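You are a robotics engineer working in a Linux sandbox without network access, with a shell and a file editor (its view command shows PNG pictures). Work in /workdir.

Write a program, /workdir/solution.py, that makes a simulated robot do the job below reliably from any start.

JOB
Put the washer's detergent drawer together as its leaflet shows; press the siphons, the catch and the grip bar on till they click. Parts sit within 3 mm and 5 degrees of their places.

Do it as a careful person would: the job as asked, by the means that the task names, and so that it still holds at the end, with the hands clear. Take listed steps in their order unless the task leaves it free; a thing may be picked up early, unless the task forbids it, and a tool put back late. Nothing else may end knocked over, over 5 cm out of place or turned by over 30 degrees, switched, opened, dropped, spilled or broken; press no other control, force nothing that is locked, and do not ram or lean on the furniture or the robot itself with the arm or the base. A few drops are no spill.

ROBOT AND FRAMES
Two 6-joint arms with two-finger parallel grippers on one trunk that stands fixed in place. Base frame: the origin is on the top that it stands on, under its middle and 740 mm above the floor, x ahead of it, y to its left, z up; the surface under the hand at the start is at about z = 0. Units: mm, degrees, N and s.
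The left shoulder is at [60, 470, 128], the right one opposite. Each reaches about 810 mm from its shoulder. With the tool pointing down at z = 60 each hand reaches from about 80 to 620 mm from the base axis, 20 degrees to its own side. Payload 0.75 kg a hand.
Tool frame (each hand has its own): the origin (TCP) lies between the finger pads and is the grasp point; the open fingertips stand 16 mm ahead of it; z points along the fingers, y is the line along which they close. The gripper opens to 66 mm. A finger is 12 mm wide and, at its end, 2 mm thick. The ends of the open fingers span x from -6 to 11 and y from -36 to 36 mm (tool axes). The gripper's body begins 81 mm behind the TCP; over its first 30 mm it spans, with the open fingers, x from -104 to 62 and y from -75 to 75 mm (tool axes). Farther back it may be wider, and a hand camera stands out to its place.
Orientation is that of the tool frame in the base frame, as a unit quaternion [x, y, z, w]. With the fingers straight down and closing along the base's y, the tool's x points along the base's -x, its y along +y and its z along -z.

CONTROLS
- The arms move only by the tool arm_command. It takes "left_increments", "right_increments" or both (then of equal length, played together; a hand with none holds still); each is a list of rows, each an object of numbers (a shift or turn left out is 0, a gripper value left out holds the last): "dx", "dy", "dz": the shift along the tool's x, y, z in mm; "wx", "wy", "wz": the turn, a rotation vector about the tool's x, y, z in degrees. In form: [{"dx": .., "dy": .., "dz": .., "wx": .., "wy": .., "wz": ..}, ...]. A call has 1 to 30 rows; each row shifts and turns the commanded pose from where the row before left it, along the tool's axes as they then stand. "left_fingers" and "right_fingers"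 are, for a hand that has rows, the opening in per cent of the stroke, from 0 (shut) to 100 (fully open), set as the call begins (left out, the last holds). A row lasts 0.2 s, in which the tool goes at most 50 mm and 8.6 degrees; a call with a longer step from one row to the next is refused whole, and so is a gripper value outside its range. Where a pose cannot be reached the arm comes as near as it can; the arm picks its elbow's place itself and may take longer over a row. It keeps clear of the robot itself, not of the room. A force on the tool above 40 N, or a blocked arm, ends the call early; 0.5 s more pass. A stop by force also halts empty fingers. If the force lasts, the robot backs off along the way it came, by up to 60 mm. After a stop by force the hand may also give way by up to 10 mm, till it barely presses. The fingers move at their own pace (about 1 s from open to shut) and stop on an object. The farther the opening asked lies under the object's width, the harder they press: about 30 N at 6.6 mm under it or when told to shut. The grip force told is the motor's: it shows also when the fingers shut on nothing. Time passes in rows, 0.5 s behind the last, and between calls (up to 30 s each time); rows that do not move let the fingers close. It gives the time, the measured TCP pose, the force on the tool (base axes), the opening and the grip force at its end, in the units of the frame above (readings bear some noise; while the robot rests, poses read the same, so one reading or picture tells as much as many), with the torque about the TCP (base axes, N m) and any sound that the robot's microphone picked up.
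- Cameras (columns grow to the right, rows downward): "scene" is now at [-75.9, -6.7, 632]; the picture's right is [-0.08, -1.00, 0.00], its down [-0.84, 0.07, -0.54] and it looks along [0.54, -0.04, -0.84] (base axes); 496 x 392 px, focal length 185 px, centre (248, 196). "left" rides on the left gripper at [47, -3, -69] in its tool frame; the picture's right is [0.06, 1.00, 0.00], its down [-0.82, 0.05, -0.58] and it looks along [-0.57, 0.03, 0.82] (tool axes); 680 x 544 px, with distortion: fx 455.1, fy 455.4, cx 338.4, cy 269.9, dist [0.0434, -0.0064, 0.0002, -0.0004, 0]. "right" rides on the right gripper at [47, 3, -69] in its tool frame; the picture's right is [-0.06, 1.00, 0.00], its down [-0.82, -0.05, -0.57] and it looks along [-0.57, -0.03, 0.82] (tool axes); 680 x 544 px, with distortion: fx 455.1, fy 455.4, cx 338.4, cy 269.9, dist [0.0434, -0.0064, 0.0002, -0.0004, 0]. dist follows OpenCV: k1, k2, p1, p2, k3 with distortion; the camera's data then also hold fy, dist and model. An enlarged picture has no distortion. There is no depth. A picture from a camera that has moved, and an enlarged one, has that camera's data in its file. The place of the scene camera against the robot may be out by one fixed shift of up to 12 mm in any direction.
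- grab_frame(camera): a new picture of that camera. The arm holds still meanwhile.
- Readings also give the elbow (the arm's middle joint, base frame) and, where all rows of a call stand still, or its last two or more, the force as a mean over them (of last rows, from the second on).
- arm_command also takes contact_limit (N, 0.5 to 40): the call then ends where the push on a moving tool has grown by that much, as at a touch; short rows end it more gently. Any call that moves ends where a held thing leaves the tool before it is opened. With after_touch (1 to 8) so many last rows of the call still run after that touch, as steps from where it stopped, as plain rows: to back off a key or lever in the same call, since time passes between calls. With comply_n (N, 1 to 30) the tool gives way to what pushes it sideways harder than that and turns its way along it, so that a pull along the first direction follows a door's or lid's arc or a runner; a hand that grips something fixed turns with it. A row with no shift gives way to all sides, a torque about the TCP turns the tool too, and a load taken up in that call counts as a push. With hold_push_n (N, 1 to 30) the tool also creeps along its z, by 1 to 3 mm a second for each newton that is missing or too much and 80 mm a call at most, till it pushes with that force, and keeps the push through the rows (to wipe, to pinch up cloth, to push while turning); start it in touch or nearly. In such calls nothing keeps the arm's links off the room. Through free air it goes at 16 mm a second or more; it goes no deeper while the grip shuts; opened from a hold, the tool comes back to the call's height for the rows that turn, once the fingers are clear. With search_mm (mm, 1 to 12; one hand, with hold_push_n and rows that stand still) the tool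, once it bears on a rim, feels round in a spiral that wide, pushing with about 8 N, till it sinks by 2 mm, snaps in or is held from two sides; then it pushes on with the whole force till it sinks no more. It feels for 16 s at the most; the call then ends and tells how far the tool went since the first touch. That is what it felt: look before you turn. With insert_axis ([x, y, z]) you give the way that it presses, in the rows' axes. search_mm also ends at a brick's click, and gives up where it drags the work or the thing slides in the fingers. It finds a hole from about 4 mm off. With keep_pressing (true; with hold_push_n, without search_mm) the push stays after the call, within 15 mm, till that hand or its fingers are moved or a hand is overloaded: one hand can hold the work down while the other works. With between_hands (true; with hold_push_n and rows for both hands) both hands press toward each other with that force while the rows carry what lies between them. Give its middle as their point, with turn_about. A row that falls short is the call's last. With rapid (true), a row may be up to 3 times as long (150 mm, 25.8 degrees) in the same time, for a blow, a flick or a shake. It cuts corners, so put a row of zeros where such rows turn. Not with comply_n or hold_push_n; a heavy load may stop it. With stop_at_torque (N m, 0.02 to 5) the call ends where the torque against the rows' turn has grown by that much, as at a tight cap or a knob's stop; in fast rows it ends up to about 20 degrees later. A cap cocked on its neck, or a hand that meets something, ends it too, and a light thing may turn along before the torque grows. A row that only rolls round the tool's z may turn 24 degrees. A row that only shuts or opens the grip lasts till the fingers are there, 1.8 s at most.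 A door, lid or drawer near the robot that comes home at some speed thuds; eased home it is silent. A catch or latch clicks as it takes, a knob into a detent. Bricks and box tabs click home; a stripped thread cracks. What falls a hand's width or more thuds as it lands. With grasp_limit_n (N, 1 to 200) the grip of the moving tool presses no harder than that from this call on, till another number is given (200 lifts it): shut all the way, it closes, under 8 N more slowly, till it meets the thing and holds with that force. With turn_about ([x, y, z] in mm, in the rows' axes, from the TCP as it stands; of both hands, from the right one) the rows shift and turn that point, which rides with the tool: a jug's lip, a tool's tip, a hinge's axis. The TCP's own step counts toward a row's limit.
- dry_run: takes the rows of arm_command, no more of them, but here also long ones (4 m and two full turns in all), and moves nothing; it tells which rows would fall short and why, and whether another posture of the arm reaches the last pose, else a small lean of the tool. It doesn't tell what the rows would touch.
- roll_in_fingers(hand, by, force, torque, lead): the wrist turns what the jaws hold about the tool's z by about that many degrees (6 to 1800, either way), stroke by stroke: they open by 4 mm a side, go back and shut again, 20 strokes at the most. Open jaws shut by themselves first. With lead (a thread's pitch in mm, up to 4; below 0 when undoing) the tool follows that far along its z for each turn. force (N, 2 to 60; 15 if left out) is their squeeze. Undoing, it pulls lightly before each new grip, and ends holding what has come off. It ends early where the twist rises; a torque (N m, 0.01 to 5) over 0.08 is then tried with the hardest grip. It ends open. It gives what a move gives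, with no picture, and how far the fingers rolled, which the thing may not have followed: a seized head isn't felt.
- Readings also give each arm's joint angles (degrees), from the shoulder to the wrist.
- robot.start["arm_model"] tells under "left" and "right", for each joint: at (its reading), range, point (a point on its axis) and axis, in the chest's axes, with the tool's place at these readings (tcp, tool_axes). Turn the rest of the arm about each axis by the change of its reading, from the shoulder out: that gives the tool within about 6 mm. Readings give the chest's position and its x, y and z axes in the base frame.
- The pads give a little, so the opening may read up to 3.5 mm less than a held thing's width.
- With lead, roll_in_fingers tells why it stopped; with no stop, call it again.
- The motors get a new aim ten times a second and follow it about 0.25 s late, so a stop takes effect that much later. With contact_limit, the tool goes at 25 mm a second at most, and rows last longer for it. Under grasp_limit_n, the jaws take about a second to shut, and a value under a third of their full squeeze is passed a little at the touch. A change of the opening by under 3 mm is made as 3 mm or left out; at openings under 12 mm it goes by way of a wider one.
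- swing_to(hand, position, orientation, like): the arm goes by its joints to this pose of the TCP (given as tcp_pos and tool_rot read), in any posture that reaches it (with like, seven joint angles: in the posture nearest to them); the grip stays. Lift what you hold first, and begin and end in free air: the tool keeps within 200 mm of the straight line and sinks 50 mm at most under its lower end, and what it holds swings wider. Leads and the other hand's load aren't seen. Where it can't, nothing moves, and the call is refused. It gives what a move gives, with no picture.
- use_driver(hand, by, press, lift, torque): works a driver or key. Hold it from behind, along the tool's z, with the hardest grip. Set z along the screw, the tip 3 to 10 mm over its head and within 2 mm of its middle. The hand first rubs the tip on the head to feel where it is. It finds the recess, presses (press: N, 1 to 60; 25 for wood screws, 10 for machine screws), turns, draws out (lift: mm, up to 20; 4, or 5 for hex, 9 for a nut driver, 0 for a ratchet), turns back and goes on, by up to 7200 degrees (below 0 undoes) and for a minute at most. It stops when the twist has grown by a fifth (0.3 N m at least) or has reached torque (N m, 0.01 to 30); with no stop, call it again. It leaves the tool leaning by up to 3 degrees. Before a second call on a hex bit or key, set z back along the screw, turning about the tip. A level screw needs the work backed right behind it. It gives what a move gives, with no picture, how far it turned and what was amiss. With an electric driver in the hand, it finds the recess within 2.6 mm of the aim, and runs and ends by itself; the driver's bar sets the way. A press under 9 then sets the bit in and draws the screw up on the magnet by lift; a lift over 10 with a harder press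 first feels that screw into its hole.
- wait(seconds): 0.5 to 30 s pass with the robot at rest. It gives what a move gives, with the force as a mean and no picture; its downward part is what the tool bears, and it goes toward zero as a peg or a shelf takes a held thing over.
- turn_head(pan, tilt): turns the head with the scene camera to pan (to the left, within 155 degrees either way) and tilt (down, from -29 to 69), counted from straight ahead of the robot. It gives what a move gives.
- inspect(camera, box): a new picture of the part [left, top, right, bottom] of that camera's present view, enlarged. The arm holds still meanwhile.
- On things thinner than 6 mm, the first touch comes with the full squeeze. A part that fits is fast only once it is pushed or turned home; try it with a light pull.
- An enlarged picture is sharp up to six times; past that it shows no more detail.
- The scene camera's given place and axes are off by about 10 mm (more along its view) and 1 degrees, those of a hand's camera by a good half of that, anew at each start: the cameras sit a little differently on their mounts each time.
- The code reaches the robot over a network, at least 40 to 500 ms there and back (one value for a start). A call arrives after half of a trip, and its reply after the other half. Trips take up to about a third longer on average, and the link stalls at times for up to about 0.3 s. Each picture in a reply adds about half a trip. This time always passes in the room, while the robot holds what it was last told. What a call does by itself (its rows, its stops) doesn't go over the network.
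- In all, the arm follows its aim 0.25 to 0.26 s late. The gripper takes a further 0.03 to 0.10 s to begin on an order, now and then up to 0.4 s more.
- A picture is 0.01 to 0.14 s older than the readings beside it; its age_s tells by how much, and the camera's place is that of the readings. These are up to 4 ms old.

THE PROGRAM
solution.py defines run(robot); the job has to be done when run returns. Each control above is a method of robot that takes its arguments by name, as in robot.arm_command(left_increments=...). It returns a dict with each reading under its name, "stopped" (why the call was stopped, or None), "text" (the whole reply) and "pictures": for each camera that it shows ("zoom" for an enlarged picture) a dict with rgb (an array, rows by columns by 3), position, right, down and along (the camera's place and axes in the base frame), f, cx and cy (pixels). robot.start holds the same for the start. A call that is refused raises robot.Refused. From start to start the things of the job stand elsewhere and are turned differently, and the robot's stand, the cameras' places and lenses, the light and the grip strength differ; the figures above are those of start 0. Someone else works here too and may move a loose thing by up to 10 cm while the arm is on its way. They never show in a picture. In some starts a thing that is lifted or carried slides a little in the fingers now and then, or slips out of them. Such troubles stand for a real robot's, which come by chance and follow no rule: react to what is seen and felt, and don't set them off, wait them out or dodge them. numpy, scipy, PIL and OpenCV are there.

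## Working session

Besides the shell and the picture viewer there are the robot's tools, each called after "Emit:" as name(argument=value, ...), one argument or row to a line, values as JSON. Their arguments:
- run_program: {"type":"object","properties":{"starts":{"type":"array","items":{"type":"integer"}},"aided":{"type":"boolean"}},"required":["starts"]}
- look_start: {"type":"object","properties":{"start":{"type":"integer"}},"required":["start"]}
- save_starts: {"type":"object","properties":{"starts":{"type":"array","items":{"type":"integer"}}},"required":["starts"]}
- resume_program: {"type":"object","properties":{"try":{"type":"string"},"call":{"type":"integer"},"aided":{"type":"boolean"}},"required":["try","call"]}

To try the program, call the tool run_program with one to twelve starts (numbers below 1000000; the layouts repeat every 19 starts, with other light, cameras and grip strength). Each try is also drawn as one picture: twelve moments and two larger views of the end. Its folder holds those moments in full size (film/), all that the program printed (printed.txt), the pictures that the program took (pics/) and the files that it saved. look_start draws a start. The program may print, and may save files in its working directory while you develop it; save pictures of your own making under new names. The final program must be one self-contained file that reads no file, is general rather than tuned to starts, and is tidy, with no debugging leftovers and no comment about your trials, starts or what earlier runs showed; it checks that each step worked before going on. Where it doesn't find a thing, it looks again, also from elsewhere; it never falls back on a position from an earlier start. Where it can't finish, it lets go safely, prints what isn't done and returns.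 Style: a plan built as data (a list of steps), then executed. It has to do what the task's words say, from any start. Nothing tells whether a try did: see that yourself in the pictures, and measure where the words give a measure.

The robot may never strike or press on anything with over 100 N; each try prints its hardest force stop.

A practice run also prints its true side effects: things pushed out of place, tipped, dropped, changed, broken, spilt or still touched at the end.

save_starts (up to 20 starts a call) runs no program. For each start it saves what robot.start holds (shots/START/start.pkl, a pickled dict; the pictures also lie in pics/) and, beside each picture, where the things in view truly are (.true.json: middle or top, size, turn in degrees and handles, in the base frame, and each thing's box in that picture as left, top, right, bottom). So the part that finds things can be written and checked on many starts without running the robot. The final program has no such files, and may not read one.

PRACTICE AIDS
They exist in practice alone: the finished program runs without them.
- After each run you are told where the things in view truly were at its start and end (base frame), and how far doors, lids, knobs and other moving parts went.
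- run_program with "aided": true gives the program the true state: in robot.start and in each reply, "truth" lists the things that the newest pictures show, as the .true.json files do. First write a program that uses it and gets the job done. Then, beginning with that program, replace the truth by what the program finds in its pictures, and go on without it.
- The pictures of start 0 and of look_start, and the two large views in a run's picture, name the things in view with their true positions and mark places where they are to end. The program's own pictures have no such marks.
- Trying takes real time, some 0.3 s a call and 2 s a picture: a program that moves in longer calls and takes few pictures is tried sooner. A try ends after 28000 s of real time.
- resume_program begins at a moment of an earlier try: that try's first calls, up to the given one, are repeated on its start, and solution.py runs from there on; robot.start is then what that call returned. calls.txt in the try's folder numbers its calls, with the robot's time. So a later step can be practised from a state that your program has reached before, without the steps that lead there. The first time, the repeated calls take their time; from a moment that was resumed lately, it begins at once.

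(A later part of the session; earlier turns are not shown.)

```bash
cd /workdir; ls; ls dev; wc -l dev/*.py; cat dev/mk.sh; cat dev/full.txt; cat dev/devtail.txt
```

```text
dev
dev_backup_031
pics
runs
shots
solution.py
start0
tt.py
a_geom.py
b_models.py
base0.py
bundle.py
c_vision.py
ck.py
d_arm.py
devtail.txt
e_arm.py
f_parts.py
full.txt
g_bench.py
h_grasp.py
i_hands.py
j_plan.py
jl.py
k0.py
lg.sh
loc9.pkl
loc9.py
loc9b.py
measure.py
mk.sh
mont.py
off.py
plan_test.txt
t_servo.txt
v0.py
   270 dev/a_geom.py
    75 dev/b_models.py
    46 dev/base0.py
    52 dev/bundle.py
   329 dev/c_vision.py
    10 dev/ck.py
   108 dev/d_arm.py
   258 dev/e_arm.py
   211 dev/f_parts.py
   375 dev/g_bench.py
   148 dev/h_grasp.py
   315 dev/i_hands.py
   101 dev/j_plan.py
    12 dev/jl.py
    62 dev/k0.py
    23 dev/loc9.py
    16 dev/loc9b.py
    51 dev/measure.py
    12 dev/mont.py
    30 dev/off.py
    80 dev/v0.py
  2584 total
#!/bin/bash
# usage: mk.sh experiment_file
cd /workdir; { echo "import os; os.environ['OPENBLAS_NUM_THREADS']='1'"; cat dev/[a-z]_*.py | sed 's/^def run(robot)/def real_run(robot)/'; cat dev/devtail.txt; cat $1; } > solution.py; python3 -c "import ast;ast.parse(open('/workdir/solution.py').read())"
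def dev_run(robot):
    b = Bench(robot)
    if persist(b, Bench.survey):
        checkpoint(b, 'survey'); steps_from(b, 0)


# ======== DEV ========
import pickle, time, sys, os, io, traceback
np.set_printoptions(precision=2, suppress=True, linewidth=200)
cv2.setNumThreads(1)
DEV = {'calls': 0, 'log': [], 'n': 0, 'f': None, 't': 0.0}
def say(*a):
    if DEV['f'] is None: DEV['f'] = open('dev.txt', 'w')
    print('[%d %.0fs]' % (DEV['calls'], DEV['t']), *a, file=DEV['f'], flush=True)
def fmt(v):
    if isinstance(v, (float, np.floating)): return '%.2f' % v
    if isinstance(v, np.ndarray): return '[' + ' '.join('%.1f' % x if abs(x) > 5 else '%.2f' % x for x in v.ravel()) + ']'
    if isinstance(v, (list, tuple)): return '(' + ' '.join(fmt(x) for x in v) + ')'
    return str(v)
def note(tag, view=None, things=(), **k):
    if view is not None:
        DEV['n'] += 1; tag = 'v%03d_%s' % (DEV['n'], tag)
        im = view.rgb.copy()
        for t in things:
            s = view.samples(t, DEV['bench'].things, 4, 2500)
            for u in view.project(apply(t.pose, s[:, 0]))[0]:
                cv2.circle(im, tuple((u * 16).round().astype(int)), 9, (255, 0, 0) if t.colour not in ('orange', 'brown') else (0, 255, 255), -1, cv2.LINE_AA, 4)
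        cv2.imwrite(tag + '.jpg', im[::-1, ::-1, ::-1], [cv2.IMWRITE_JPEG_QUALITY, 88])
    say(tag, ' '.join('%s=%s' % (a, fmt(b)) for a, b in k.items()))
class Spy:
    def __init__(s, robot): s.r = robot; s.start = robot.start; s.Refused = robot.Refused
    def __getattr__(s, name):
        f = getattr(s.r, name)
        def g(**k):
            r = f(**k); DEV['calls'] += 1; DEV['t'] = r.get('time_s', DEV['t'])
            b = DEV.get('bench')
            DEV['log'].append((DEV['calls'], name, k, {a: v for a, v in r.items() if a != 'pictures'}, b and [(a.aim, a.lag) for a in b.arms]))
            if r.get('stopped'): say('STOPPED', r['stopped'])
            for l in r.get('text', '').split('\n'):
                if any(w in l.lower() for w in ('sound', 'click', 'thud', 'heard')): say('SOUND', l)
            return r
        return g
class Pick(pickle.Pickler):
    def persistent_id(s, o):
        if isinstance(o, Spy): return 'robot'
        if isinstance(o, type) and globals().get(o.__name__) is o and o.__name__ in OWN: return 'class ' + o.__name__
    def reducer_override(s, o):
        if isinstance(o, View): o.forget()
        if type(o).__name__ in OWN and not isinstance(o, type): return blank, (type(o).__name__,), o.__dict__
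        return NotImplemented
OWN = [n for n, v in list(globals().items()) if isinstance(v, type) and v.__module__ == __name__ and n not in ('Spy', 'Pick')]
def blank(name): return object.__new__(globals()[name])
Pick.persistent_id = lambda s, o: 'robot' if isinstance(o, Spy) else 'blank' if o is blank else None
class Unpick(pickle.Unpickler):
    def persistent_load(s, p): return blank if p == 'blank' else DEV['robot']
def checkpoint(bench, tag):
    say('CHECKPOINT', tag, 'call', DEV['calls'], 'cpu %.0f' % time.process_time())
    with open('ck_%s.pkl' % tag, 'wb') as f: Pick(f).dump((bench, DEV['calls'], DEV['n']))
    pickle.dump(DEV['log'], open('log.pkl', 'wb'))
def restore(path):
    bench, DEV['calls'], DEV['n'] = Unpick(open(path, 'rb')).load()
    fresh = make_parts()
    for n, p in bench.parts.items():
        for a in ('grasps', 'ups', 'turns', 'shape', 'stands'): setattr(p, a, getattr(fresh[n], a))
    DEV['bench'] = bench
    for a in bench.arms:
        a.__dict__.setdefault('clicked', False); a.__dict__.setdefault('held_gap', a.gap)
    for a in ('origin', 'errand'): bench.__dict__.setdefault(a, None)
    if bench.body.score == 0: bench.body.score = 1.0
    return bench
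def steps_from(b, i, upto=10):
    for step in PLAN[i:upto]:
        say('STEP', step.part)
        ok = persist(b, do_step, step)
        if not ok: print('FAILED', step.part); say('FAILED', step.part); break
        checkpoint(b, step.part.replace(' ', '_'))
    persist(b, withdraw)
_insert = Fitting.insert
def _spy_insert(s): checkpoint(s.bench, 'held_%s_%d' % (s.part.name.replace(' ', '_'), DEV['calls'])); _insert(s)
Fitting.insert = _spy_insert
_init = Bench.__init__
def _spy_init(s, robot): _init(s, robot); DEV['bench'] = s
Bench.__init__ = _spy_init
def run(robot):
    DEV['robot'] = robot = Spy(robot)
    try: dev_run(robot)
    except Exception: say(traceback.format_exc()); print(traceback.format_exc()[-700:])
    pickle.dump(DEV['log'], open('log.pkl', 'wb'))
```

```bash
cd /workdir; cat dev/a_geom.py dev/b_models.py
```

```text
"""Puts the washer's detergent drawer together, in the order of its leaflet.

Every part has a small model made of boxes and cylinders. The hand cameras fit these models to the
edges in their pictures; one hand carries a part while the other watches it from the side, and the
part is steered into its place on the drawer body by what both cameras measure.
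Units are mm, degrees and N. Poses are 4 x 4 matrices.
"""
import itertools
from contextlib import suppress
from dataclasses import dataclass, field
from functools import cache, cached_property

import cv2
import numpy as np
from scipy.spatial import ConvexHull
from scipy.spatial.distance import cdist
from scipy.spatial.transform import Rotation

# ---------------------------------------------------------------- poses

X, Y, UP = np.eye(3)


def rot(vector):
    return cv2.Rodrigues(np.radians(np.asarray(vector, float)))[0]


def rot_x(angle):
    return rot([angle, 0, 0])


def rot_y(angle):
    return rot([0, angle, 0])


def rot_z(angle):
    return rot([0, 0, angle])


def rotvec(pose):
    return np.degrees(Rotation.from_matrix(pose[:3, :3]).as_rotvec())


def frame(point=(0, 0, 0), axes=None):
    pose = np.eye(4)
    pose[:3, 3] = point
    if axes is not None:
        pose[:3, :3] = axes
    return pose


def inv(pose):
    return frame(-pose[:3, :3].T @ pose[:3, 3], pose[:3, :3].T)


def apply(pose, points):
    return np.asarray(points, float) @ pose[:3, :3].T + pose[:3, 3]


def unit(vector):
    vector = np.asarray(vector, float)
    return vector / (np.linalg.norm(vector, axis=-1, keepdims=True) + 1e-12)


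def norm(vector):
    return float(np.linalg.norm(vector))


def shifted(pose, shift):
    return frame(shift) @ pose


def nudged(pose, twist, pivot=None):
    """The pose shifted by twist[:3] and turned by twist[3:] about a pivot (its origin if none)."""
    pivot = pose[:3, 3] if pivot is None else pivot
    turn = rot(twist[3:])
    return frame(turn @ (pose[:3, 3] - pivot) + pivot + twist[:3], turn @ pose[:3, :3])


def twist_between(start, end, pivot=None):
    """The twist with which `nudged` takes start to end."""
    pivot = start[:3, 3] if pivot is None else pivot
    motion = end @ inv(start)
    return np.r_[apply(motion, pivot) - pivot, rotvec(motion)]


def blend(start, end, share):
    return nudged(start, share * twist_between(start, end))


def angle_between(first, second):
    return float(np.degrees(np.arccos(np.clip(unit(first) @ unit(second), -1, 1))))


# ---------------------------------------------------------------- shapes

def box(x, y, z, bevel=0.0):
    """A box between the given (low, high) pairs; a single number is a width about zero."""
    spans = [(-s / 2, s / 2) if np.isscalar(s) else (min(s), max(s)) for s in (x, y, z)]
    return [s[0] for s in spans] + [s[1] for s in spans] + [bevel]


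def rod(radius, z, x=0.0, y=0.0, chamfer=0.0):
    """An upright cylinder, with a chamfer round its top."""
    return [x, y, radius, z[0], z[1], chamfer]


def ring(radius, z, x=0.0, y=0.0, spacing=0.8):
    """Points and tangents of a level circle."""
    angles = np.linspace(0, 2 * np.pi, 4 * int(2 + np.pi * radius / spacing / 2), endpoint=False)
    out = np.stack([np.cos(angles), np.sin(angles), 0 * angles], 1)
    return out * radius + [x, y, z], np.cross(UP, out)


def line(start, end):
    """Points and tangents of a straight edge."""
    shares = spread(0, 1, 1 / norm(end - start))
    return start + shares[:, None] * (end - start), np.tile(unit(end - start), (len(shares), 1))


def outline(x, y, z):
    """The edges of a level rectangle."""
    corners = np.array([[x[0], y[0], z], [x[1], y[0], z], [x[1], y[1], z], [x[0], y[1], z]], float)
    return [line(start, end) for start, end in zip(corners, np.roll(corners, -1, 0))]


def spread(low, high, spacing):
    count = max(1, int(round((high - low) / spacing)))
    return low + (np.arange(count) + 0.5) * (high - low) / count


class Shape:
    """A union of boxes and upright cylinders, with the edges that a camera can see on it."""

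    def __init__(self, boxes=(), rods=(), marks=(), spacing=1.0):
        self.boxes = np.array(boxes, float).reshape(-1, 7)
        self.rods = np.array(rods, float).reshape(-1, 6)
        self.marks = marks
        self.spacing = spacing
        corners = [np.array(list(itertools.product(*zip(b[:3], b[3:6])))) for b in self.boxes]
        corners += [np.concatenate([ring(r, z, x, y, r / 2)[0] for z in (low, high)])
                    for x, y, r, low, high, _ in self.rods]
        self.splits = np.cumsum([len(hull) for hull in corners])[:-1]
        self.corners = np.concatenate(corners)
        self.low, self.high = self.corners.min(0), self.corners.max(0)
        self.middle = (self.low + self.high) / 2
        self.radius = norm(self.high - self.middle)
        self.bounds = self if len(corners) == 1 else Shape([[*self.low, *self.high, 0]])
        self.creases = None

    def distance(self, points):
        """Signed distance of points from the surface."""
        best = np.full(len(points), np.inf)
        if len(self.boxes):
            over = np.maximum(self.boxes[:, :3] - points[:, None], points[:, None] - self.boxes[:, 3:6])
            outside = np.sqrt((np.maximum(over, 0) ** 2).sum(2))
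            best = (outside + np.minimum(over.max(2), 0)).min(1)
        for x, y, radius, low, high, _ in self.rods:
            side = np.hypot(points[:, 0] - x, points[:, 1] - y) - radius
            end = np.maximum(low - points[:, 2], points[:, 2] - high)
            gap = np.hypot(np.maximum(side, 0), np.maximum(end, 0)) + np.minimum(np.maximum(side, end), 0)
            best = np.minimum(best, gap)
        return best

    def hides(self, points, eye, margin=-0.05):
        """Which points are hidden from the eye by this shape, grown by a margin."""
        rays = (points - eye).astype(np.float32)
        rays[np.abs(rays) < 1e-6] = 1e-6
        hidden = np.zeros(len(points), bool)
        if len(self.boxes):
            enter, leave = np.float32(0), np.float32(1)
            for axis in range(3):
                step = 1 / rays[:, axis]
                low = np.outer((self.boxes[:, axis] - margin - eye[axis]).astype(np.float32), step)
                high = np.outer((self.boxes[:, axis + 3] + margin - eye[axis]).astype(np.float32), step)
                enter = np.maximum(enter, np.minimum(low, high))
                leave = np.minimum(leave, np.maximum(low, high))
            hidden |= (enter < leave).any(0)
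        rays = rays.astype(float)
        for x, y, radius, low, high, chamfer in self.rods:
            offset = eye[:2] - [x, y]
            square, along = (rays[:, :2] ** 2).sum(1), rays[:, :2] @ offset
            root = np.sqrt(np.maximum(along ** 2 - square * (offset @ offset - (radius + margin) ** 2), 0))
            ends = np.outer([low - margin - eye[2], high - chamfer + margin - eye[2]], 1 / rays[:, 2])
            enter = np.maximum(np.maximum((-along - root) / square, ends.min(0)), 0)
            hidden |= enter < np.minimum(np.minimum((-along + root) / square, ends.max(0)), 1)
        return hidden

    def raw_creases(self):
        """Rows of point, tangent, the two face normals and the bevel, along all edges of the solids."""
        rows = []

        def add(points, tangents, first, second, bevel):
            parts = [np.broadcast_to(part, points.shape) for part in (points, tangents, first, second)]
            rows.append(np.concatenate(parts + [np.full((len(points), 1), bevel)], 1))

        axes = np.eye(3)
        for b in self.boxes:
            for axis, one, two in itertools.product(range(3), (0, 1), (0, 1)):
                i, j = (axis + 1) % 3, (axis + 2) % 3
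                steps = spread(b[axis] + b[6], b[axis + 3] - b[6], self.spacing)
                points = np.outer(steps, axes[axis]) + axes[i] * b[i + 3 * one] + axes[j] * b[j + 3 * two]
                add(points, axes[axis], axes[i] * (2 * one - 1), axes[j] * (2 * two - 1), b[6])
        for x, y, radius, low, high, chamfer in self.rods:
            for size, height, side in ((radius, low, -1), (radius - chamfer, high, 1)):
                points, tangents = ring(size, height, x, y)
                out = np.cross(tangents, UP)
                add(points, tangents, unit(out + UP) if chamfer and side > 0 else out, side * UP, 0)
        return np.concatenate(rows)

    def free_creases(self, rows):
        """Which of these lie on an outer edge of the whole shape."""
        points, first, second = rows[:, :3], rows[:, 6:9], rows[:, 9:12]
        probes = (first + second, first - second, second - first)
        free = np.all([self.distance(points + 0.1 * probe) > 0 for probe in probes], 0)
        return free | (np.abs((first * second).sum(1)) > 0.5)

    def edges(self, eye):
        """Points, tangents and outward normals (zero off the outline) of the edges that face the eye."""
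        if self.creases is None:
            rows = self.raw_creases()
            self.creases = rows[self.free_creases(rows)]
        points, tangents, first, second = np.split(self.creases[:, :12], 4, 1)
        sight = unit(eye - points)
        facing = np.stack([(first * sight).sum(1), (second * sight).sum(1)])
        rim = facing.min(0) < 0.03
        out = unit(np.cross(tangents, sight))
        out *= np.sign((out * (first + second)).sum(1))[:, None]
        rounding = np.where(rim[:, None], out, unit(first + second)) - first - second
        keep = facing.max(0) > 0
        found = [(points[keep], (rounding * self.creases[:, 12:])[keep], tangents[keep], (out * rim[:, None])[keep])]
        for x, y, radius, low, high, chamfer in self.rods:
            offset = eye[:2] - [x, y]
            if norm(offset) > 1.5 * radius:
                heights = np.outer(spread(low, high - chamfer, 0.8), UP)
                for side in (-1, 1):
                    angle = np.arctan2(offset[1], offset[0]) + side * np.arccos(radius / norm(offset))
                    out = np.array([np.cos(angle), np.sin(angle), 0]) + 0 * heights
                    found.append((heights + [x, y, 0] + radius * out, 0 * out, UP + 0 * out, out))
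        found += [(points, 0 * points, tangents, 0 * points) for points, tangents in self.marks]
        return [np.concatenate(part) for part in zip(*found)]

    @cache
    def skin(self, spacing):
        """Points spread over the surface."""
        points = []
        for b in self.boxes:
            steps = [np.linspace(b[i], b[i + 3], 2 + int((b[i + 3] - b[i]) / spacing)) for i in range(3)]
            grid = np.stack(np.meshgrid(*steps), -1).reshape(-1, 3)
            points.append(grid[((grid == b[:3]) | (grid == b[3:6])).any(1)])
        for x, y, radius, low, high, _ in self.rods:
            heights = np.linspace(low, high, 2 + int((high - low) / spacing))
            points += [ring(radius, z, x, y, spacing)[0] for z in heights]
        return np.concatenate(points)


class Screen:
    """A convex piece of the robot, in a camera's frame, that hides what lies behind it."""

    def __init__(self, corners, margin):
        planes = np.unique(ConvexHull(corners).equations.round(5), axis=0)
        self.normals, self.limits = planes[:, :3], margin - planes[:, 3]

    def hides(self, points):
        rates = points @ self.normals.T
        shares = self.limits / np.where(np.abs(rates) < 1e-9, 1e-9, rates)
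        enter = np.where(rates < 0, shares, 0).max(1, initial=0)
        return enter < np.where(rates >= 0, shares, 1).min(1, initial=1)


# ---------------------------------------------------------------- the parts
# A part's z points up and its x and y lie along the body's once it is fitted.

SIGNS = (-1, 1)
BOARD_TOP, MAT_TOP = 9.0, 11.0
BOARD_X, BOARD_Y = (-178, 158), (-400, 420)
RACKS = {"long divider": (-134.5, 0), "liquid flap": (-70, 310), "short divider": (-130, 310)}


def body_shape():
    """The drawer body: x across it, y along it toward the front panel, z up from its underside."""
    boxes = [box(132, 260, (0.5, 4), 0.6)]
    for side in SIGNS:
        boxes += [box((62.9 * side, 66 * side), 260, (4, 52), 0.6),
                  box(125.8, (126.9 * side, 130 * side), (4, 52), 0.6),
                  box((38 * side, 42 * side), (130, 134), (0.5, 50), 0.9),
                  box((38 * side, 47.9 * side), (134, 137), (0.5, 50), 0.9)]
        boxes += [box((5 + 1.95 * way, 5 + 5.05 * way), (120.7 * side, 126.9 * side), (4, 48), 0.9) for way in SIGNS]
        boxes += [box((-62.9, -56.7), (y + 1.95 * side, y + 5.05 * side), (4, 48), 0.9) for y in (-45, 45)]
    boxes += [box((14, 56), (y - 1.5, y + 1.5), (4, 16), 0.9) for y in (110, 26, 20, -44)]
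    boxes += [box((28, 42), (-97, -73), (4, 36), 0.9), box((32, 38), (-93, -77), (36, 48), 0.9)]
    strokes = [edge for y in (-84.8, -3.2, 3.2) for edge in outline((-37.5, -22), (y - 1.6, y + 1.6), 4.2)]
    return Shape(boxes, marks=strokes)


def board_shape():
    """The board with its mat, racks and pegs, from the table's top under the middle of the drawer."""
    boxes = [box(BOARD_X, BOARD_Y, (0, BOARD_TOP), 1.0), box(170, (-150, 175), (BOARD_TOP, MAT_TOP), 0.3)]
    for side, end in itertools.product(SIGNS, SIGNS):
        for (x, y), half in zip(RACKS.values(), (95, 20, 20)):
            boxes.append(box((x + 2 * side, x + 10 * side), (y + end * half - 5, y + end * half + 5), (9, 23), 0.8))
    boxes += [box((45, 75), (241.5 + 8 * side, 241.5 + 16 * side), (9, 21), 0.8) for side in SIGNS]
    return Shape(boxes, [rod(4.4, (9, 23), x, -325, 1.0) for x in (-5, 85)], spacing=2.0)


def long_divider_shape():
    ribs = [box((-7.6, -1.5), (y + 1.95 * side, y + 5.05 * side), (0, 44), 0.9) for y in (-45, 45) for side in SIGNS]
    return Shape([box(3, 253, (0, 48), 0.6)] + ribs)


def plate_shape():
    return Shape([box(65.1, 3, (0, 48), 0.6), box(24, 3, (48, 62), 0.6)], spacing=0.7)


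def cup_shape(length):
    boxes, half = [box(54, length, (0, 3), 0.6)], length / 2
    for side in SIGNS:
        end = ((half - 3) * side, half * side)
        boxes += [box((24 * side, 27 * side), length, (3, 42), 0.6), box(48, end, (3, 42), 0.6),
                  box(24, end, (42, 60), 0.6)]
    return Shape(boxes, [rod(8, (3, 6)), rod(5, (6, 38), chamfer=0.9)])


def siphon_shape():
    return Shape(rods=[rod(8.5, (0, 32)), rod(14, (32, 35)), rod(8, (35, 53), chamfer=1.6)],
                 marks=[ring(5.3, -0.01)], spacing=0.8)


def catch_shape():
    return Shape([box(13, 23, (0, 13), 0.7), box(18, 32, (13, 24.3), 0.7)],
                 marks=outline((-3.7, 3.7), (-8.5, 8.5), -0.01), spacing=0.5)


def panel_shape():
    boxes = [box(152, 14, (0, 66), 2.5)]
    for side in SIGNS:
        boxes += [box((48.5 * side, 52 * side), (-11, -7), (0, 50), 0.6),
                  box((42.5 * side, 52 * side), (-14, -11), (0, 50), 0.6)]
    return Shape(boxes, [rod(3, (66, 74), 30 * side, 0, 1.0) for side in SIGNS])


def bar_shape():
    marks = outline((-45.01, 45.01), (-8.01, 8.01), 9.2) + [ring(3.4, -0.01, 30 * side) for side in SIGNS]
    return Shape([box(90, 16, (0, 9), 0.1), box(90, 16, (9, 15), 1.6)], marks=marks, spacing=0.7)
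```

```bash
cd /workdir; cat dev/c_vision.py
```

```text
# ---------------------------------------------------------------- pictures and model fitting

# Hue (degrees), its half range and the least saturation of each colour, after white balance.
HUES = {"blue": (212, 25, 0.30), "green": (107, 32, 0.31), "orange": (19, 12, 0.50),
        "brown": (17, 12, 0.38), "yellow": (51, 9, 0.56)}
# The brightness from which on a pale colour counts, and how bluish it may look.
GREYS = {"white": (70, 90, 0.02), "grey": (25, 45, 0.1)}
DIRECTIONS = 8
WORK_AREA = ((-330, 300), (-580, 580))


def ramp(value, low, high):
    return np.clip((value - low) / (high - low), 0, 1)


@dataclass(eq=False)
class Thing:
    """Something on the table; its pose is in the world frame, and None while it is not found."""
    name: str
    shape: Shape
    colour: str = None
    pose: np.ndarray = None

    @property
    def middle(self):
        return apply(self.pose, self.shape.middle)


class View:
    """One undistorted picture, with the pose of its camera in the world frame."""

    def __init__(self, picture, pose, screens, balance):
        self.rgb = np.ascontiguousarray(picture["rgb"])
        self.f = float(picture["f"])
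        self.centre = np.array([picture["cx"], picture["cy"]]) - 0.5
        self.size = np.array(self.rgb.shape[1::-1])
        self.pose = self.told = pose
        self.screens = screens
        self.balance = np.float32(balance)
        self.score = 1.0
        self.cache = {}

    @cached_property
    def smooth(self):
        return cv2.GaussianBlur(self.rgb.astype(np.float32), (0, 0), 1.0) * self.balance

    @property
    def middle(self):
        return self.pose[:3, 3]

    def forget(self):
        """Frees the memory of all that was worked out from the picture."""
        self.cache = {}
        for name in ("smooth", "contrast", "off_table"):
            self.__dict__.pop(name, None)

    def project(self, points):
        local = apply(inv(self.pose), points)
        depth = np.maximum(local[..., 2], 1.0)
        return self.centre + self.f * local[..., :2] / depth[..., None], depth

    def inside(self, pixels, border=4):
        return ((pixels > border) & (pixels < self.size - 1 - border)).all(-1)

    def ground(self, pixel, height):
        """Where the ray through a pixel meets a level plane."""
        ray = self.pose[:3, :3] @ np.r_[(np.asarray(pixel) - self.centre) / self.f, 1]
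        return self.middle + ray * (height - self.middle[2]) / min(ray[2], -1e-3)

    def tint(self, colour):
        """How much each pixel looks like that colour, from 0 to 1."""
        if colour not in self.cache:
            hue, saturation, value = cv2.split(cv2.cvtColor(self.smooth, cv2.COLOR_RGB2HSV))
            if colour in HUES:
                middle, spread_, least = HUES[colour]
                away = np.abs((hue - middle + 180) % 360 - 180)
                like = ramp(away, spread_ + 3, spread_ - 3) * ramp(saturation, least - 0.06, least + 0.06)
                like *= ramp(value, 6, 14)
            else:
                dark, light, bluish = GREYS[colour]
                glow = 0.12 * ramp(value, 170, 120) * ramp(hue, 100, 70) + bluish * ramp(np.abs(hue - 208), 40, 20)
                like = ramp(saturation - glow, 0.18, 0.11) * ramp(value, dark, light)
            self.cache[colour] = like.astype(np.float32)
        return self.cache[colour]

    @cached_property
    def contrast(self):
        """How sharply the brightness changes at each pixel, from 0 to 1."""
        level = np.log(self.smooth.mean(2) + 20)
        across, down = (cv2.Sobel(level, cv2.CV_32F, *order, scale=1 / 8) for order in ((1, 0), (0, 1)))
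        return ramp(np.hypot(across, down), 0.025, 0.07)

    @cached_property
    def off_table(self):
        """The pixels that show something beyond the work area."""
        mask = np.ones(self.size[::-1], np.uint8)
        grid = np.stack(np.meshgrid(*(np.linspace(*span, 40) for span in WORK_AREA), [0, 60]), -1).reshape(-1, 3)
        pixels, depth = self.project(grid)
        hull = cv2.convexHull(pixels[depth > 40].astype(np.int32))
        return cv2.fillConvexPoly(mask, hull, 0)

    def ridges(self, shrink):
        """Edge strength for each direction, in a picture shrunk by a whole factor."""
        if shrink not in self.cache:
            small = cv2.resize(self.smooth, None, fx=1 / shrink, fy=1 / shrink, interpolation=cv2.INTER_AREA)
            across, down = (cv2.Sobel(small, cv2.CV_32F, *order, scale=1 / 8) for order in ((1, 0), (0, 1)))
            xx, yy, xy = (across * across).mean(2), (down * down).mean(2), (across * down).mean(2)
            power = xx + yy
            strength = power / (power + 16) * np.sqrt(power / cv2.dilate(power + 1e-3, np.ones((3, 3))))
            twice = np.arctan2(2 * xy, xx - yy)
            maps = []
            for angle in np.arange(DIRECTIONS) * 2 * np.pi / DIRECTIONS:
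                layer = (strength * np.maximum(np.cos(twice - angle), 0) ** 2).astype(np.float32)
                maps.append(cv2.GaussianBlur(layer, (0, 0), 0.7) - 0.5 * cv2.blur(layer, (11, 11)))
            self.cache[shrink] = np.array(maps)
        return self.cache[shrink]

    def hidden(self, points, things):
        """Which world points lie behind the robot or one of these things."""
        hidden = np.zeros(len(points), bool)
        local = apply(inv(self.pose), points)
        for screen in self.screens:
            hidden |= screen.hides(local)
        for thing in things:
            back = inv(thing.pose)
            eye, open_ = apply(back, self.middle), np.flatnonzero(~hidden)
            own = apply(back, points[open_])
            near = thing.shape.bounds.hides(own, eye, 1.0)
            hidden[open_[near]] = thing.shape.hides(own[near], eye, 0.6)
        return hidden

    def samples(self, thing, others, step=6.0, most=900):
        """Rows of point, tangent and outward normal, in the thing's frame, along its visible edges."""
        eye = apply(inv(thing.pose), self.middle)
        points, rounding, tangents, outward = thing.shape.edges(eye)
        pixels, depth = self.project(apply(thing.pose, points))
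        keep = np.flatnonzero(self.inside(pixels) & (depth > 20))
        if len(keep):
            stride = max(step * np.median(depth[keep]) / self.f / thing.shape.spacing, len(keep) / most, 1)
            keep = keep[np.arange(0, len(keep) - 0.5, stride).astype(int)]
            keep = keep[~thing.shape.hides(points[keep], eye)]
            keep = keep[~self.hidden(apply(thing.pose, points[keep]), [o for o in others if o is not thing])]
        return np.stack([points + rounding, tangents, outward], 1)[keep]

    def normals(self, pose, samples):
        """Pixels of edge samples, the normals there (outward on an outline) and how well they show."""
        points = apply(pose, samples[:, 0])
        pixels, depth = self.project(points)
        along, out = (self.project(points + 0.1 * samples[:, i] @ pose[:3, :3].T)[0] - pixels for i in (1, 2))
        normals = unit(along)[:, ::-1] * [1, -1]
        normals[(normals * out).sum(1) < 0] *= -1
        return pixels, normals, ramp(np.linalg.norm(along, axis=1) * depth / (0.1 * self.f), 0.2, 0.4)

    def match(self, thing, samples, reach):
        """For each sample: its normal, how far off the likeliest edge lies along it, and its strength."""
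        pixels, normals, shown = self.normals(thing.pose, samples)
        steps = np.arange(-int(reach) - 3, int(reach) + 4)
        line = (pixels[:, None] + steps[:, None] * normals[:, None]).astype(np.float32)
        sideways = (2.5 * normals[:, None, ::-1] * [1, -1]).astype(np.float32)
        profile = sum(cv2.remap(self.smooth, line + side * sideways, None, cv2.INTER_LINEAR,
                                borderMode=cv2.BORDER_REPLICATE) for side in (-1, 0, 1)) / 3
        slope = np.sqrt(((profile[:, 3:-1] - profile[:, 1:-3]) ** 2).mean(2)) / 2
        before, middle, after = slope[:, :-2], slope[:, 1:-1], slope[:, 2:]
        strength = middle ** 2 / (middle ** 2 + 2.5 ** 2) * ((middle >= before) & (middle > after))
        rim = np.abs(samples[:, 2]).sum(1) > 0
        if thing.colour:
            tint = cv2.remap(self.tint(thing.colour), line, None, cv2.INTER_LINEAR)
            inner, outer = np.maximum(tint[:, :-6], tint[:, 1:-5]), tint[:, 6:]
            own = np.where(rim[:, None], inner, np.minimum(inner, outer))
            strength = strength * (0.1 + 0.9 * own)
        offsets = steps[3:-3]
        best = (strength * np.exp(-0.5 * (offsets / (0.6 * reach)) ** 2)).argmax(1)
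        index = np.arange(len(best)), best
        curve = np.minimum(before[index] - 2 * middle[index] + after[index], -1e-6)
        offset = offsets[best] + np.clip(0.5 * (before[index] - after[index]) / curve, -0.5, 0.5)
        return normals, offset, strength[index] * shown, np.where(rim, 1.0, 0.5) * shown

    def gradient(self, points, normals):
        """How many pixels along its normal each point moves for a millimetre along the world's axes."""
        local = apply(inv(self.pose), points)
        rows = np.c_[normals, -(normals * local[:, :2]).sum(1) / local[:, 2]] * self.f / local[:, 2:]
        return rows @ self.pose[:3, :3].T, float(np.median(self.f / local[:, 2]))

    def silhouette(self, shape, pose, scale=1.0, corner=(0, 0), size=None):
        size = self.size if size is None else size
        mask = np.zeros((int(size[1]), int(size[0])), np.uint8)
        pixels = ((self.project(apply(pose, shape.corners))[0] - corner + 0.5) * scale - 0.5).clip(-4000, 4000)
        for hull in np.split((pixels * 8).round().astype(np.int32), shape.splits):
            cv2.fillConvexPoly(mask, cv2.convexHull(hull), 1, shift=3)
        return mask

    def robot_mask(self):
        if "robot" not in self.cache:
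            grid = np.stack(np.meshgrid(*(np.arange(2, side, 4) for side in self.size)), -1)
            rays = np.c_[(grid.reshape(-1, 2) - self.centre) / self.f, np.ones(grid.size // 2)]
            mask = np.any([screen.hides(rays * 900) for screen in self.screens], 0).reshape(grid.shape[:2])
            mask = cv2.dilate(mask.astype(np.uint8), np.ones((3, 3)))
            self.cache["robot"] = cv2.resize(mask, tuple(self.size.tolist()), interpolation=cv2.INTER_NEAREST)
        return self.cache["robot"]


def doubt(shift, turn):
    """The covariance of a pose that is known to so many mm and degrees."""
    return np.diag(np.r_[np.broadcast_to(shift, 3), np.broadcast_to(turn, 3)].astype(float) ** 2)


@dataclass
class Fit:
    """The share of each (view, thing)'s edges that the picture bears out, and what doubt is left."""
    support: dict
    counts: dict
    covariance: dict

    def score(self, *members):
        pairs = [pair for pair in self.support if all(member in pair for member in members)]
        return sum(self.support[p] * self.counts[p] for p in pairs) / (sum(self.counts[p] for p in pairs) + 8)


def fit(pairs, priors, others, reaches=(8, 6, 4, 3, 2.5)):
    """Moves the views and things in `priors` (each with its expected pose and covariance) till the
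    edges of the (view, thing) pairs lie on those in the pictures. `others` may hide them."""
    slots = {item: slice(6 * i, 6 * i + 6) for i, item in enumerate(priors)}
    weights = {item: np.linalg.inv(covariance) for item, (_, covariance) in priors.items()}
    samples, result = {}, Fit({}, {}, {})
    for round_, reach in enumerate(reaches):
        blocks = []
        for view, thing in pairs:
            if round_ % 3 == 0:
                samples[view, thing] = view.samples(thing, others, 6 if round_ else 8)
            found = samples[view, thing]
            if len(found) < 4:
                continue
            normals, offset, strength, worth = view.match(thing, found, reach)
            points = apply(thing.pose, found[:, 0])
            gradient, scale = view.gradient(points, normals)
            rows = np.zeros((len(found), 6 * len(priors)))
            for item, sign in ((thing, 1), (view, -1)):
                if item in slots:
                    rows[:, slots[item]] = sign * np.c_[gradient, np.radians(np.cross(points - item.middle, gradient))]
            noise = float(np.hypot(0.5, 0.12 * scale))
            blocks.append((rows, offset, strength * worth * min(1, 60 / len(found) + 0.1) / noise ** 2, noise))
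            hits = np.minimum(1.3 * strength, 1) * np.exp(-0.5 * (offset / (1.6 * noise + 0.4)) ** 2)
            result.support[view, thing] = float(hits @ worth / (worth.sum() + 1e-6))
            result.counts[view, thing] = len(found)
        step = np.zeros(6 * len(priors))
        for tighten in (2.5, 3.5, 4.5):
            matrix, vector = np.zeros((len(step), len(step))), np.zeros(len(step))
            for item, slot in slots.items():
                matrix[slot, slot] = weights[item]
                vector[slot] = weights[item] @ twist_between(item.pose, priors[item][0], item.middle)
            for rows, offset, weight, noise in blocks:
                width = max(reach / tighten, 1.3 * noise)
                weight = weight * min(1, (2 * noise / width) ** 2) / (1 + ((offset - rows @ step) / width) ** 2) ** 1.5
                matrix += rows.T @ (rows * weight[:, None])
                vector += rows.T @ (weight * offset)
            step = np.linalg.solve(matrix, vector)
        for item, slot in slots.items():
            item.pose = nudged(item.pose, step[slot], item.middle)
    covariance = np.linalg.inv(matrix)
    result.covariance = {item: covariance[slot, slot] for item, slot in slots.items()}
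    return result


def sweep(view, things, others, motions, reach, keep=3):
    """Tries rigid motions of the things, each with all shifts across the picture up to `reach` pixels.
    Returns the best few as (motion, shift in pixels)."""
    shrink = 2 if reach < 50 else 3 if reach < 110 else 4
    half = int(reach / shrink) + 1
    maps = np.pad(view.ridges(shrink), ((0, 0), (half, half), (half, half)))
    windows = np.lib.stride_tricks.sliding_window_view(maps, (2 * half + 1,) * 2, (1, 2))
    found = [view.samples(thing, others, 8, 500) for thing in things]
    world = np.concatenate([np.stack([apply(t.pose, s[:, 0]), s[:, 1] @ t.pose[:3, :3].T, 0 * s[:, 2]], 1)
                            for t, s in zip(things, found)])
    world = world[::1 + len(world) // 350]
    if len(world) < 8:
        return []
    offsets = np.arange(-half, half + 1)
    nearness = 1 - 0.12 * (offsets[:, None] ** 2 + offsets ** 2) / half ** 2
    peaks = []
    for motion in motions:
        pixels, normals, shown = view.normals(motion, world)
        use = view.inside(pixels) & (shown > 0.5)
        cells = ((pixels[use] + 0.5) / shrink).astype(int)
        bins = (np.arctan2(normals[use, 1], normals[use, 0]) / np.pi * DIRECTIONS).round().astype(int) % DIRECTIONS
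        share = 1 / np.sqrt(np.bincount(bins, minlength=DIRECTIONS)[bins] + 5.0)
        score = np.tensordot((share / (share.sum() + 1)).astype(np.float32),
                             windows[bins, cells[:, 1], cells[:, 0]], 1) * nearness
        for _ in range(2):
            row, column = np.unravel_index(score.argmax(), score.shape)
            peaks.append((score[row, column], motion, shrink * np.array([column - half, row - half], float)))
            score[max(row - 2, 0):row + 3, max(column - 2, 0):column + 3] = -1
    peaks.sort(key=lambda peak: -peak[0])
    chosen, seen = [], []
    for _, motion, shift in peaks:
        pixels = view.project(apply(motion, world[::8, 0]))[0] + shift
        if all(np.abs(pixels - other).mean() > 1.2 * shrink for other in seen):
            seen.append(pixels)
            chosen.append((motion, shift))
        if len(chosen) == keep:
            break
    return chosen


def pan(view, point, shift):
    """The turn about the camera that moves a point's image by so many pixels."""
    pixel = view.project(point)[0]
    start, end = (unit(view.pose[:3, :3] @ np.r_[(p - view.centre) / view.f, 1]) for p in (pixel, pixel + shift))
    return nudged(np.eye(4), np.r_[0, 0, 0, np.degrees(np.cross(start, end))], view.middle)


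def place_camera(view, landmarks, others, covariance, offsets=((0, 0, 0),)):
    """Finds a camera's pose from the landmarks in its picture, given the doubt about it. Returns the fit."""
    expected = view.pose
    shift, turn = (float(np.sqrt(np.linalg.eigvalsh(part)[-1])) for part in (covariance[:3, :3], covariance[3:, 3:]))
    aim = view.ground(view.size / 2, 30)
    axis = unit(aim - view.middle)
    steps = int(turn / 0.6)
    motions = [nudged(frame(offset), np.r_[0, 0, 0, axis * roll], aim)
               for roll in np.linspace(-2 * turn, 2 * turn, 2 * steps + 1) * (steps > 0) for offset in offsets]
    reach = min(170, 2 * view.f * (np.radians(turn) + shift / norm(aim - view.middle)) + 6)
    starts = [inv(pan(view, aim, pixels) @ motion) @ expected
              for motion, pixels in sweep(view, landmarks, others, motions, reach, 2 + int(turn) + len(offsets) // 3)]
    results = []
    for view.pose in starts or [expected]:
        result = fit([(view, thing) for thing in landmarks], {view: (expected, covariance)}, others,
                     (14, 10, 8, 6, 4, 3, 2.5) if turn > 1.5 else (8, 6, 4, 3))
        results.append((result, view.pose))
    result, view.pose = max(results, key=lambda entry: entry[0].score(view))
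    return result
```

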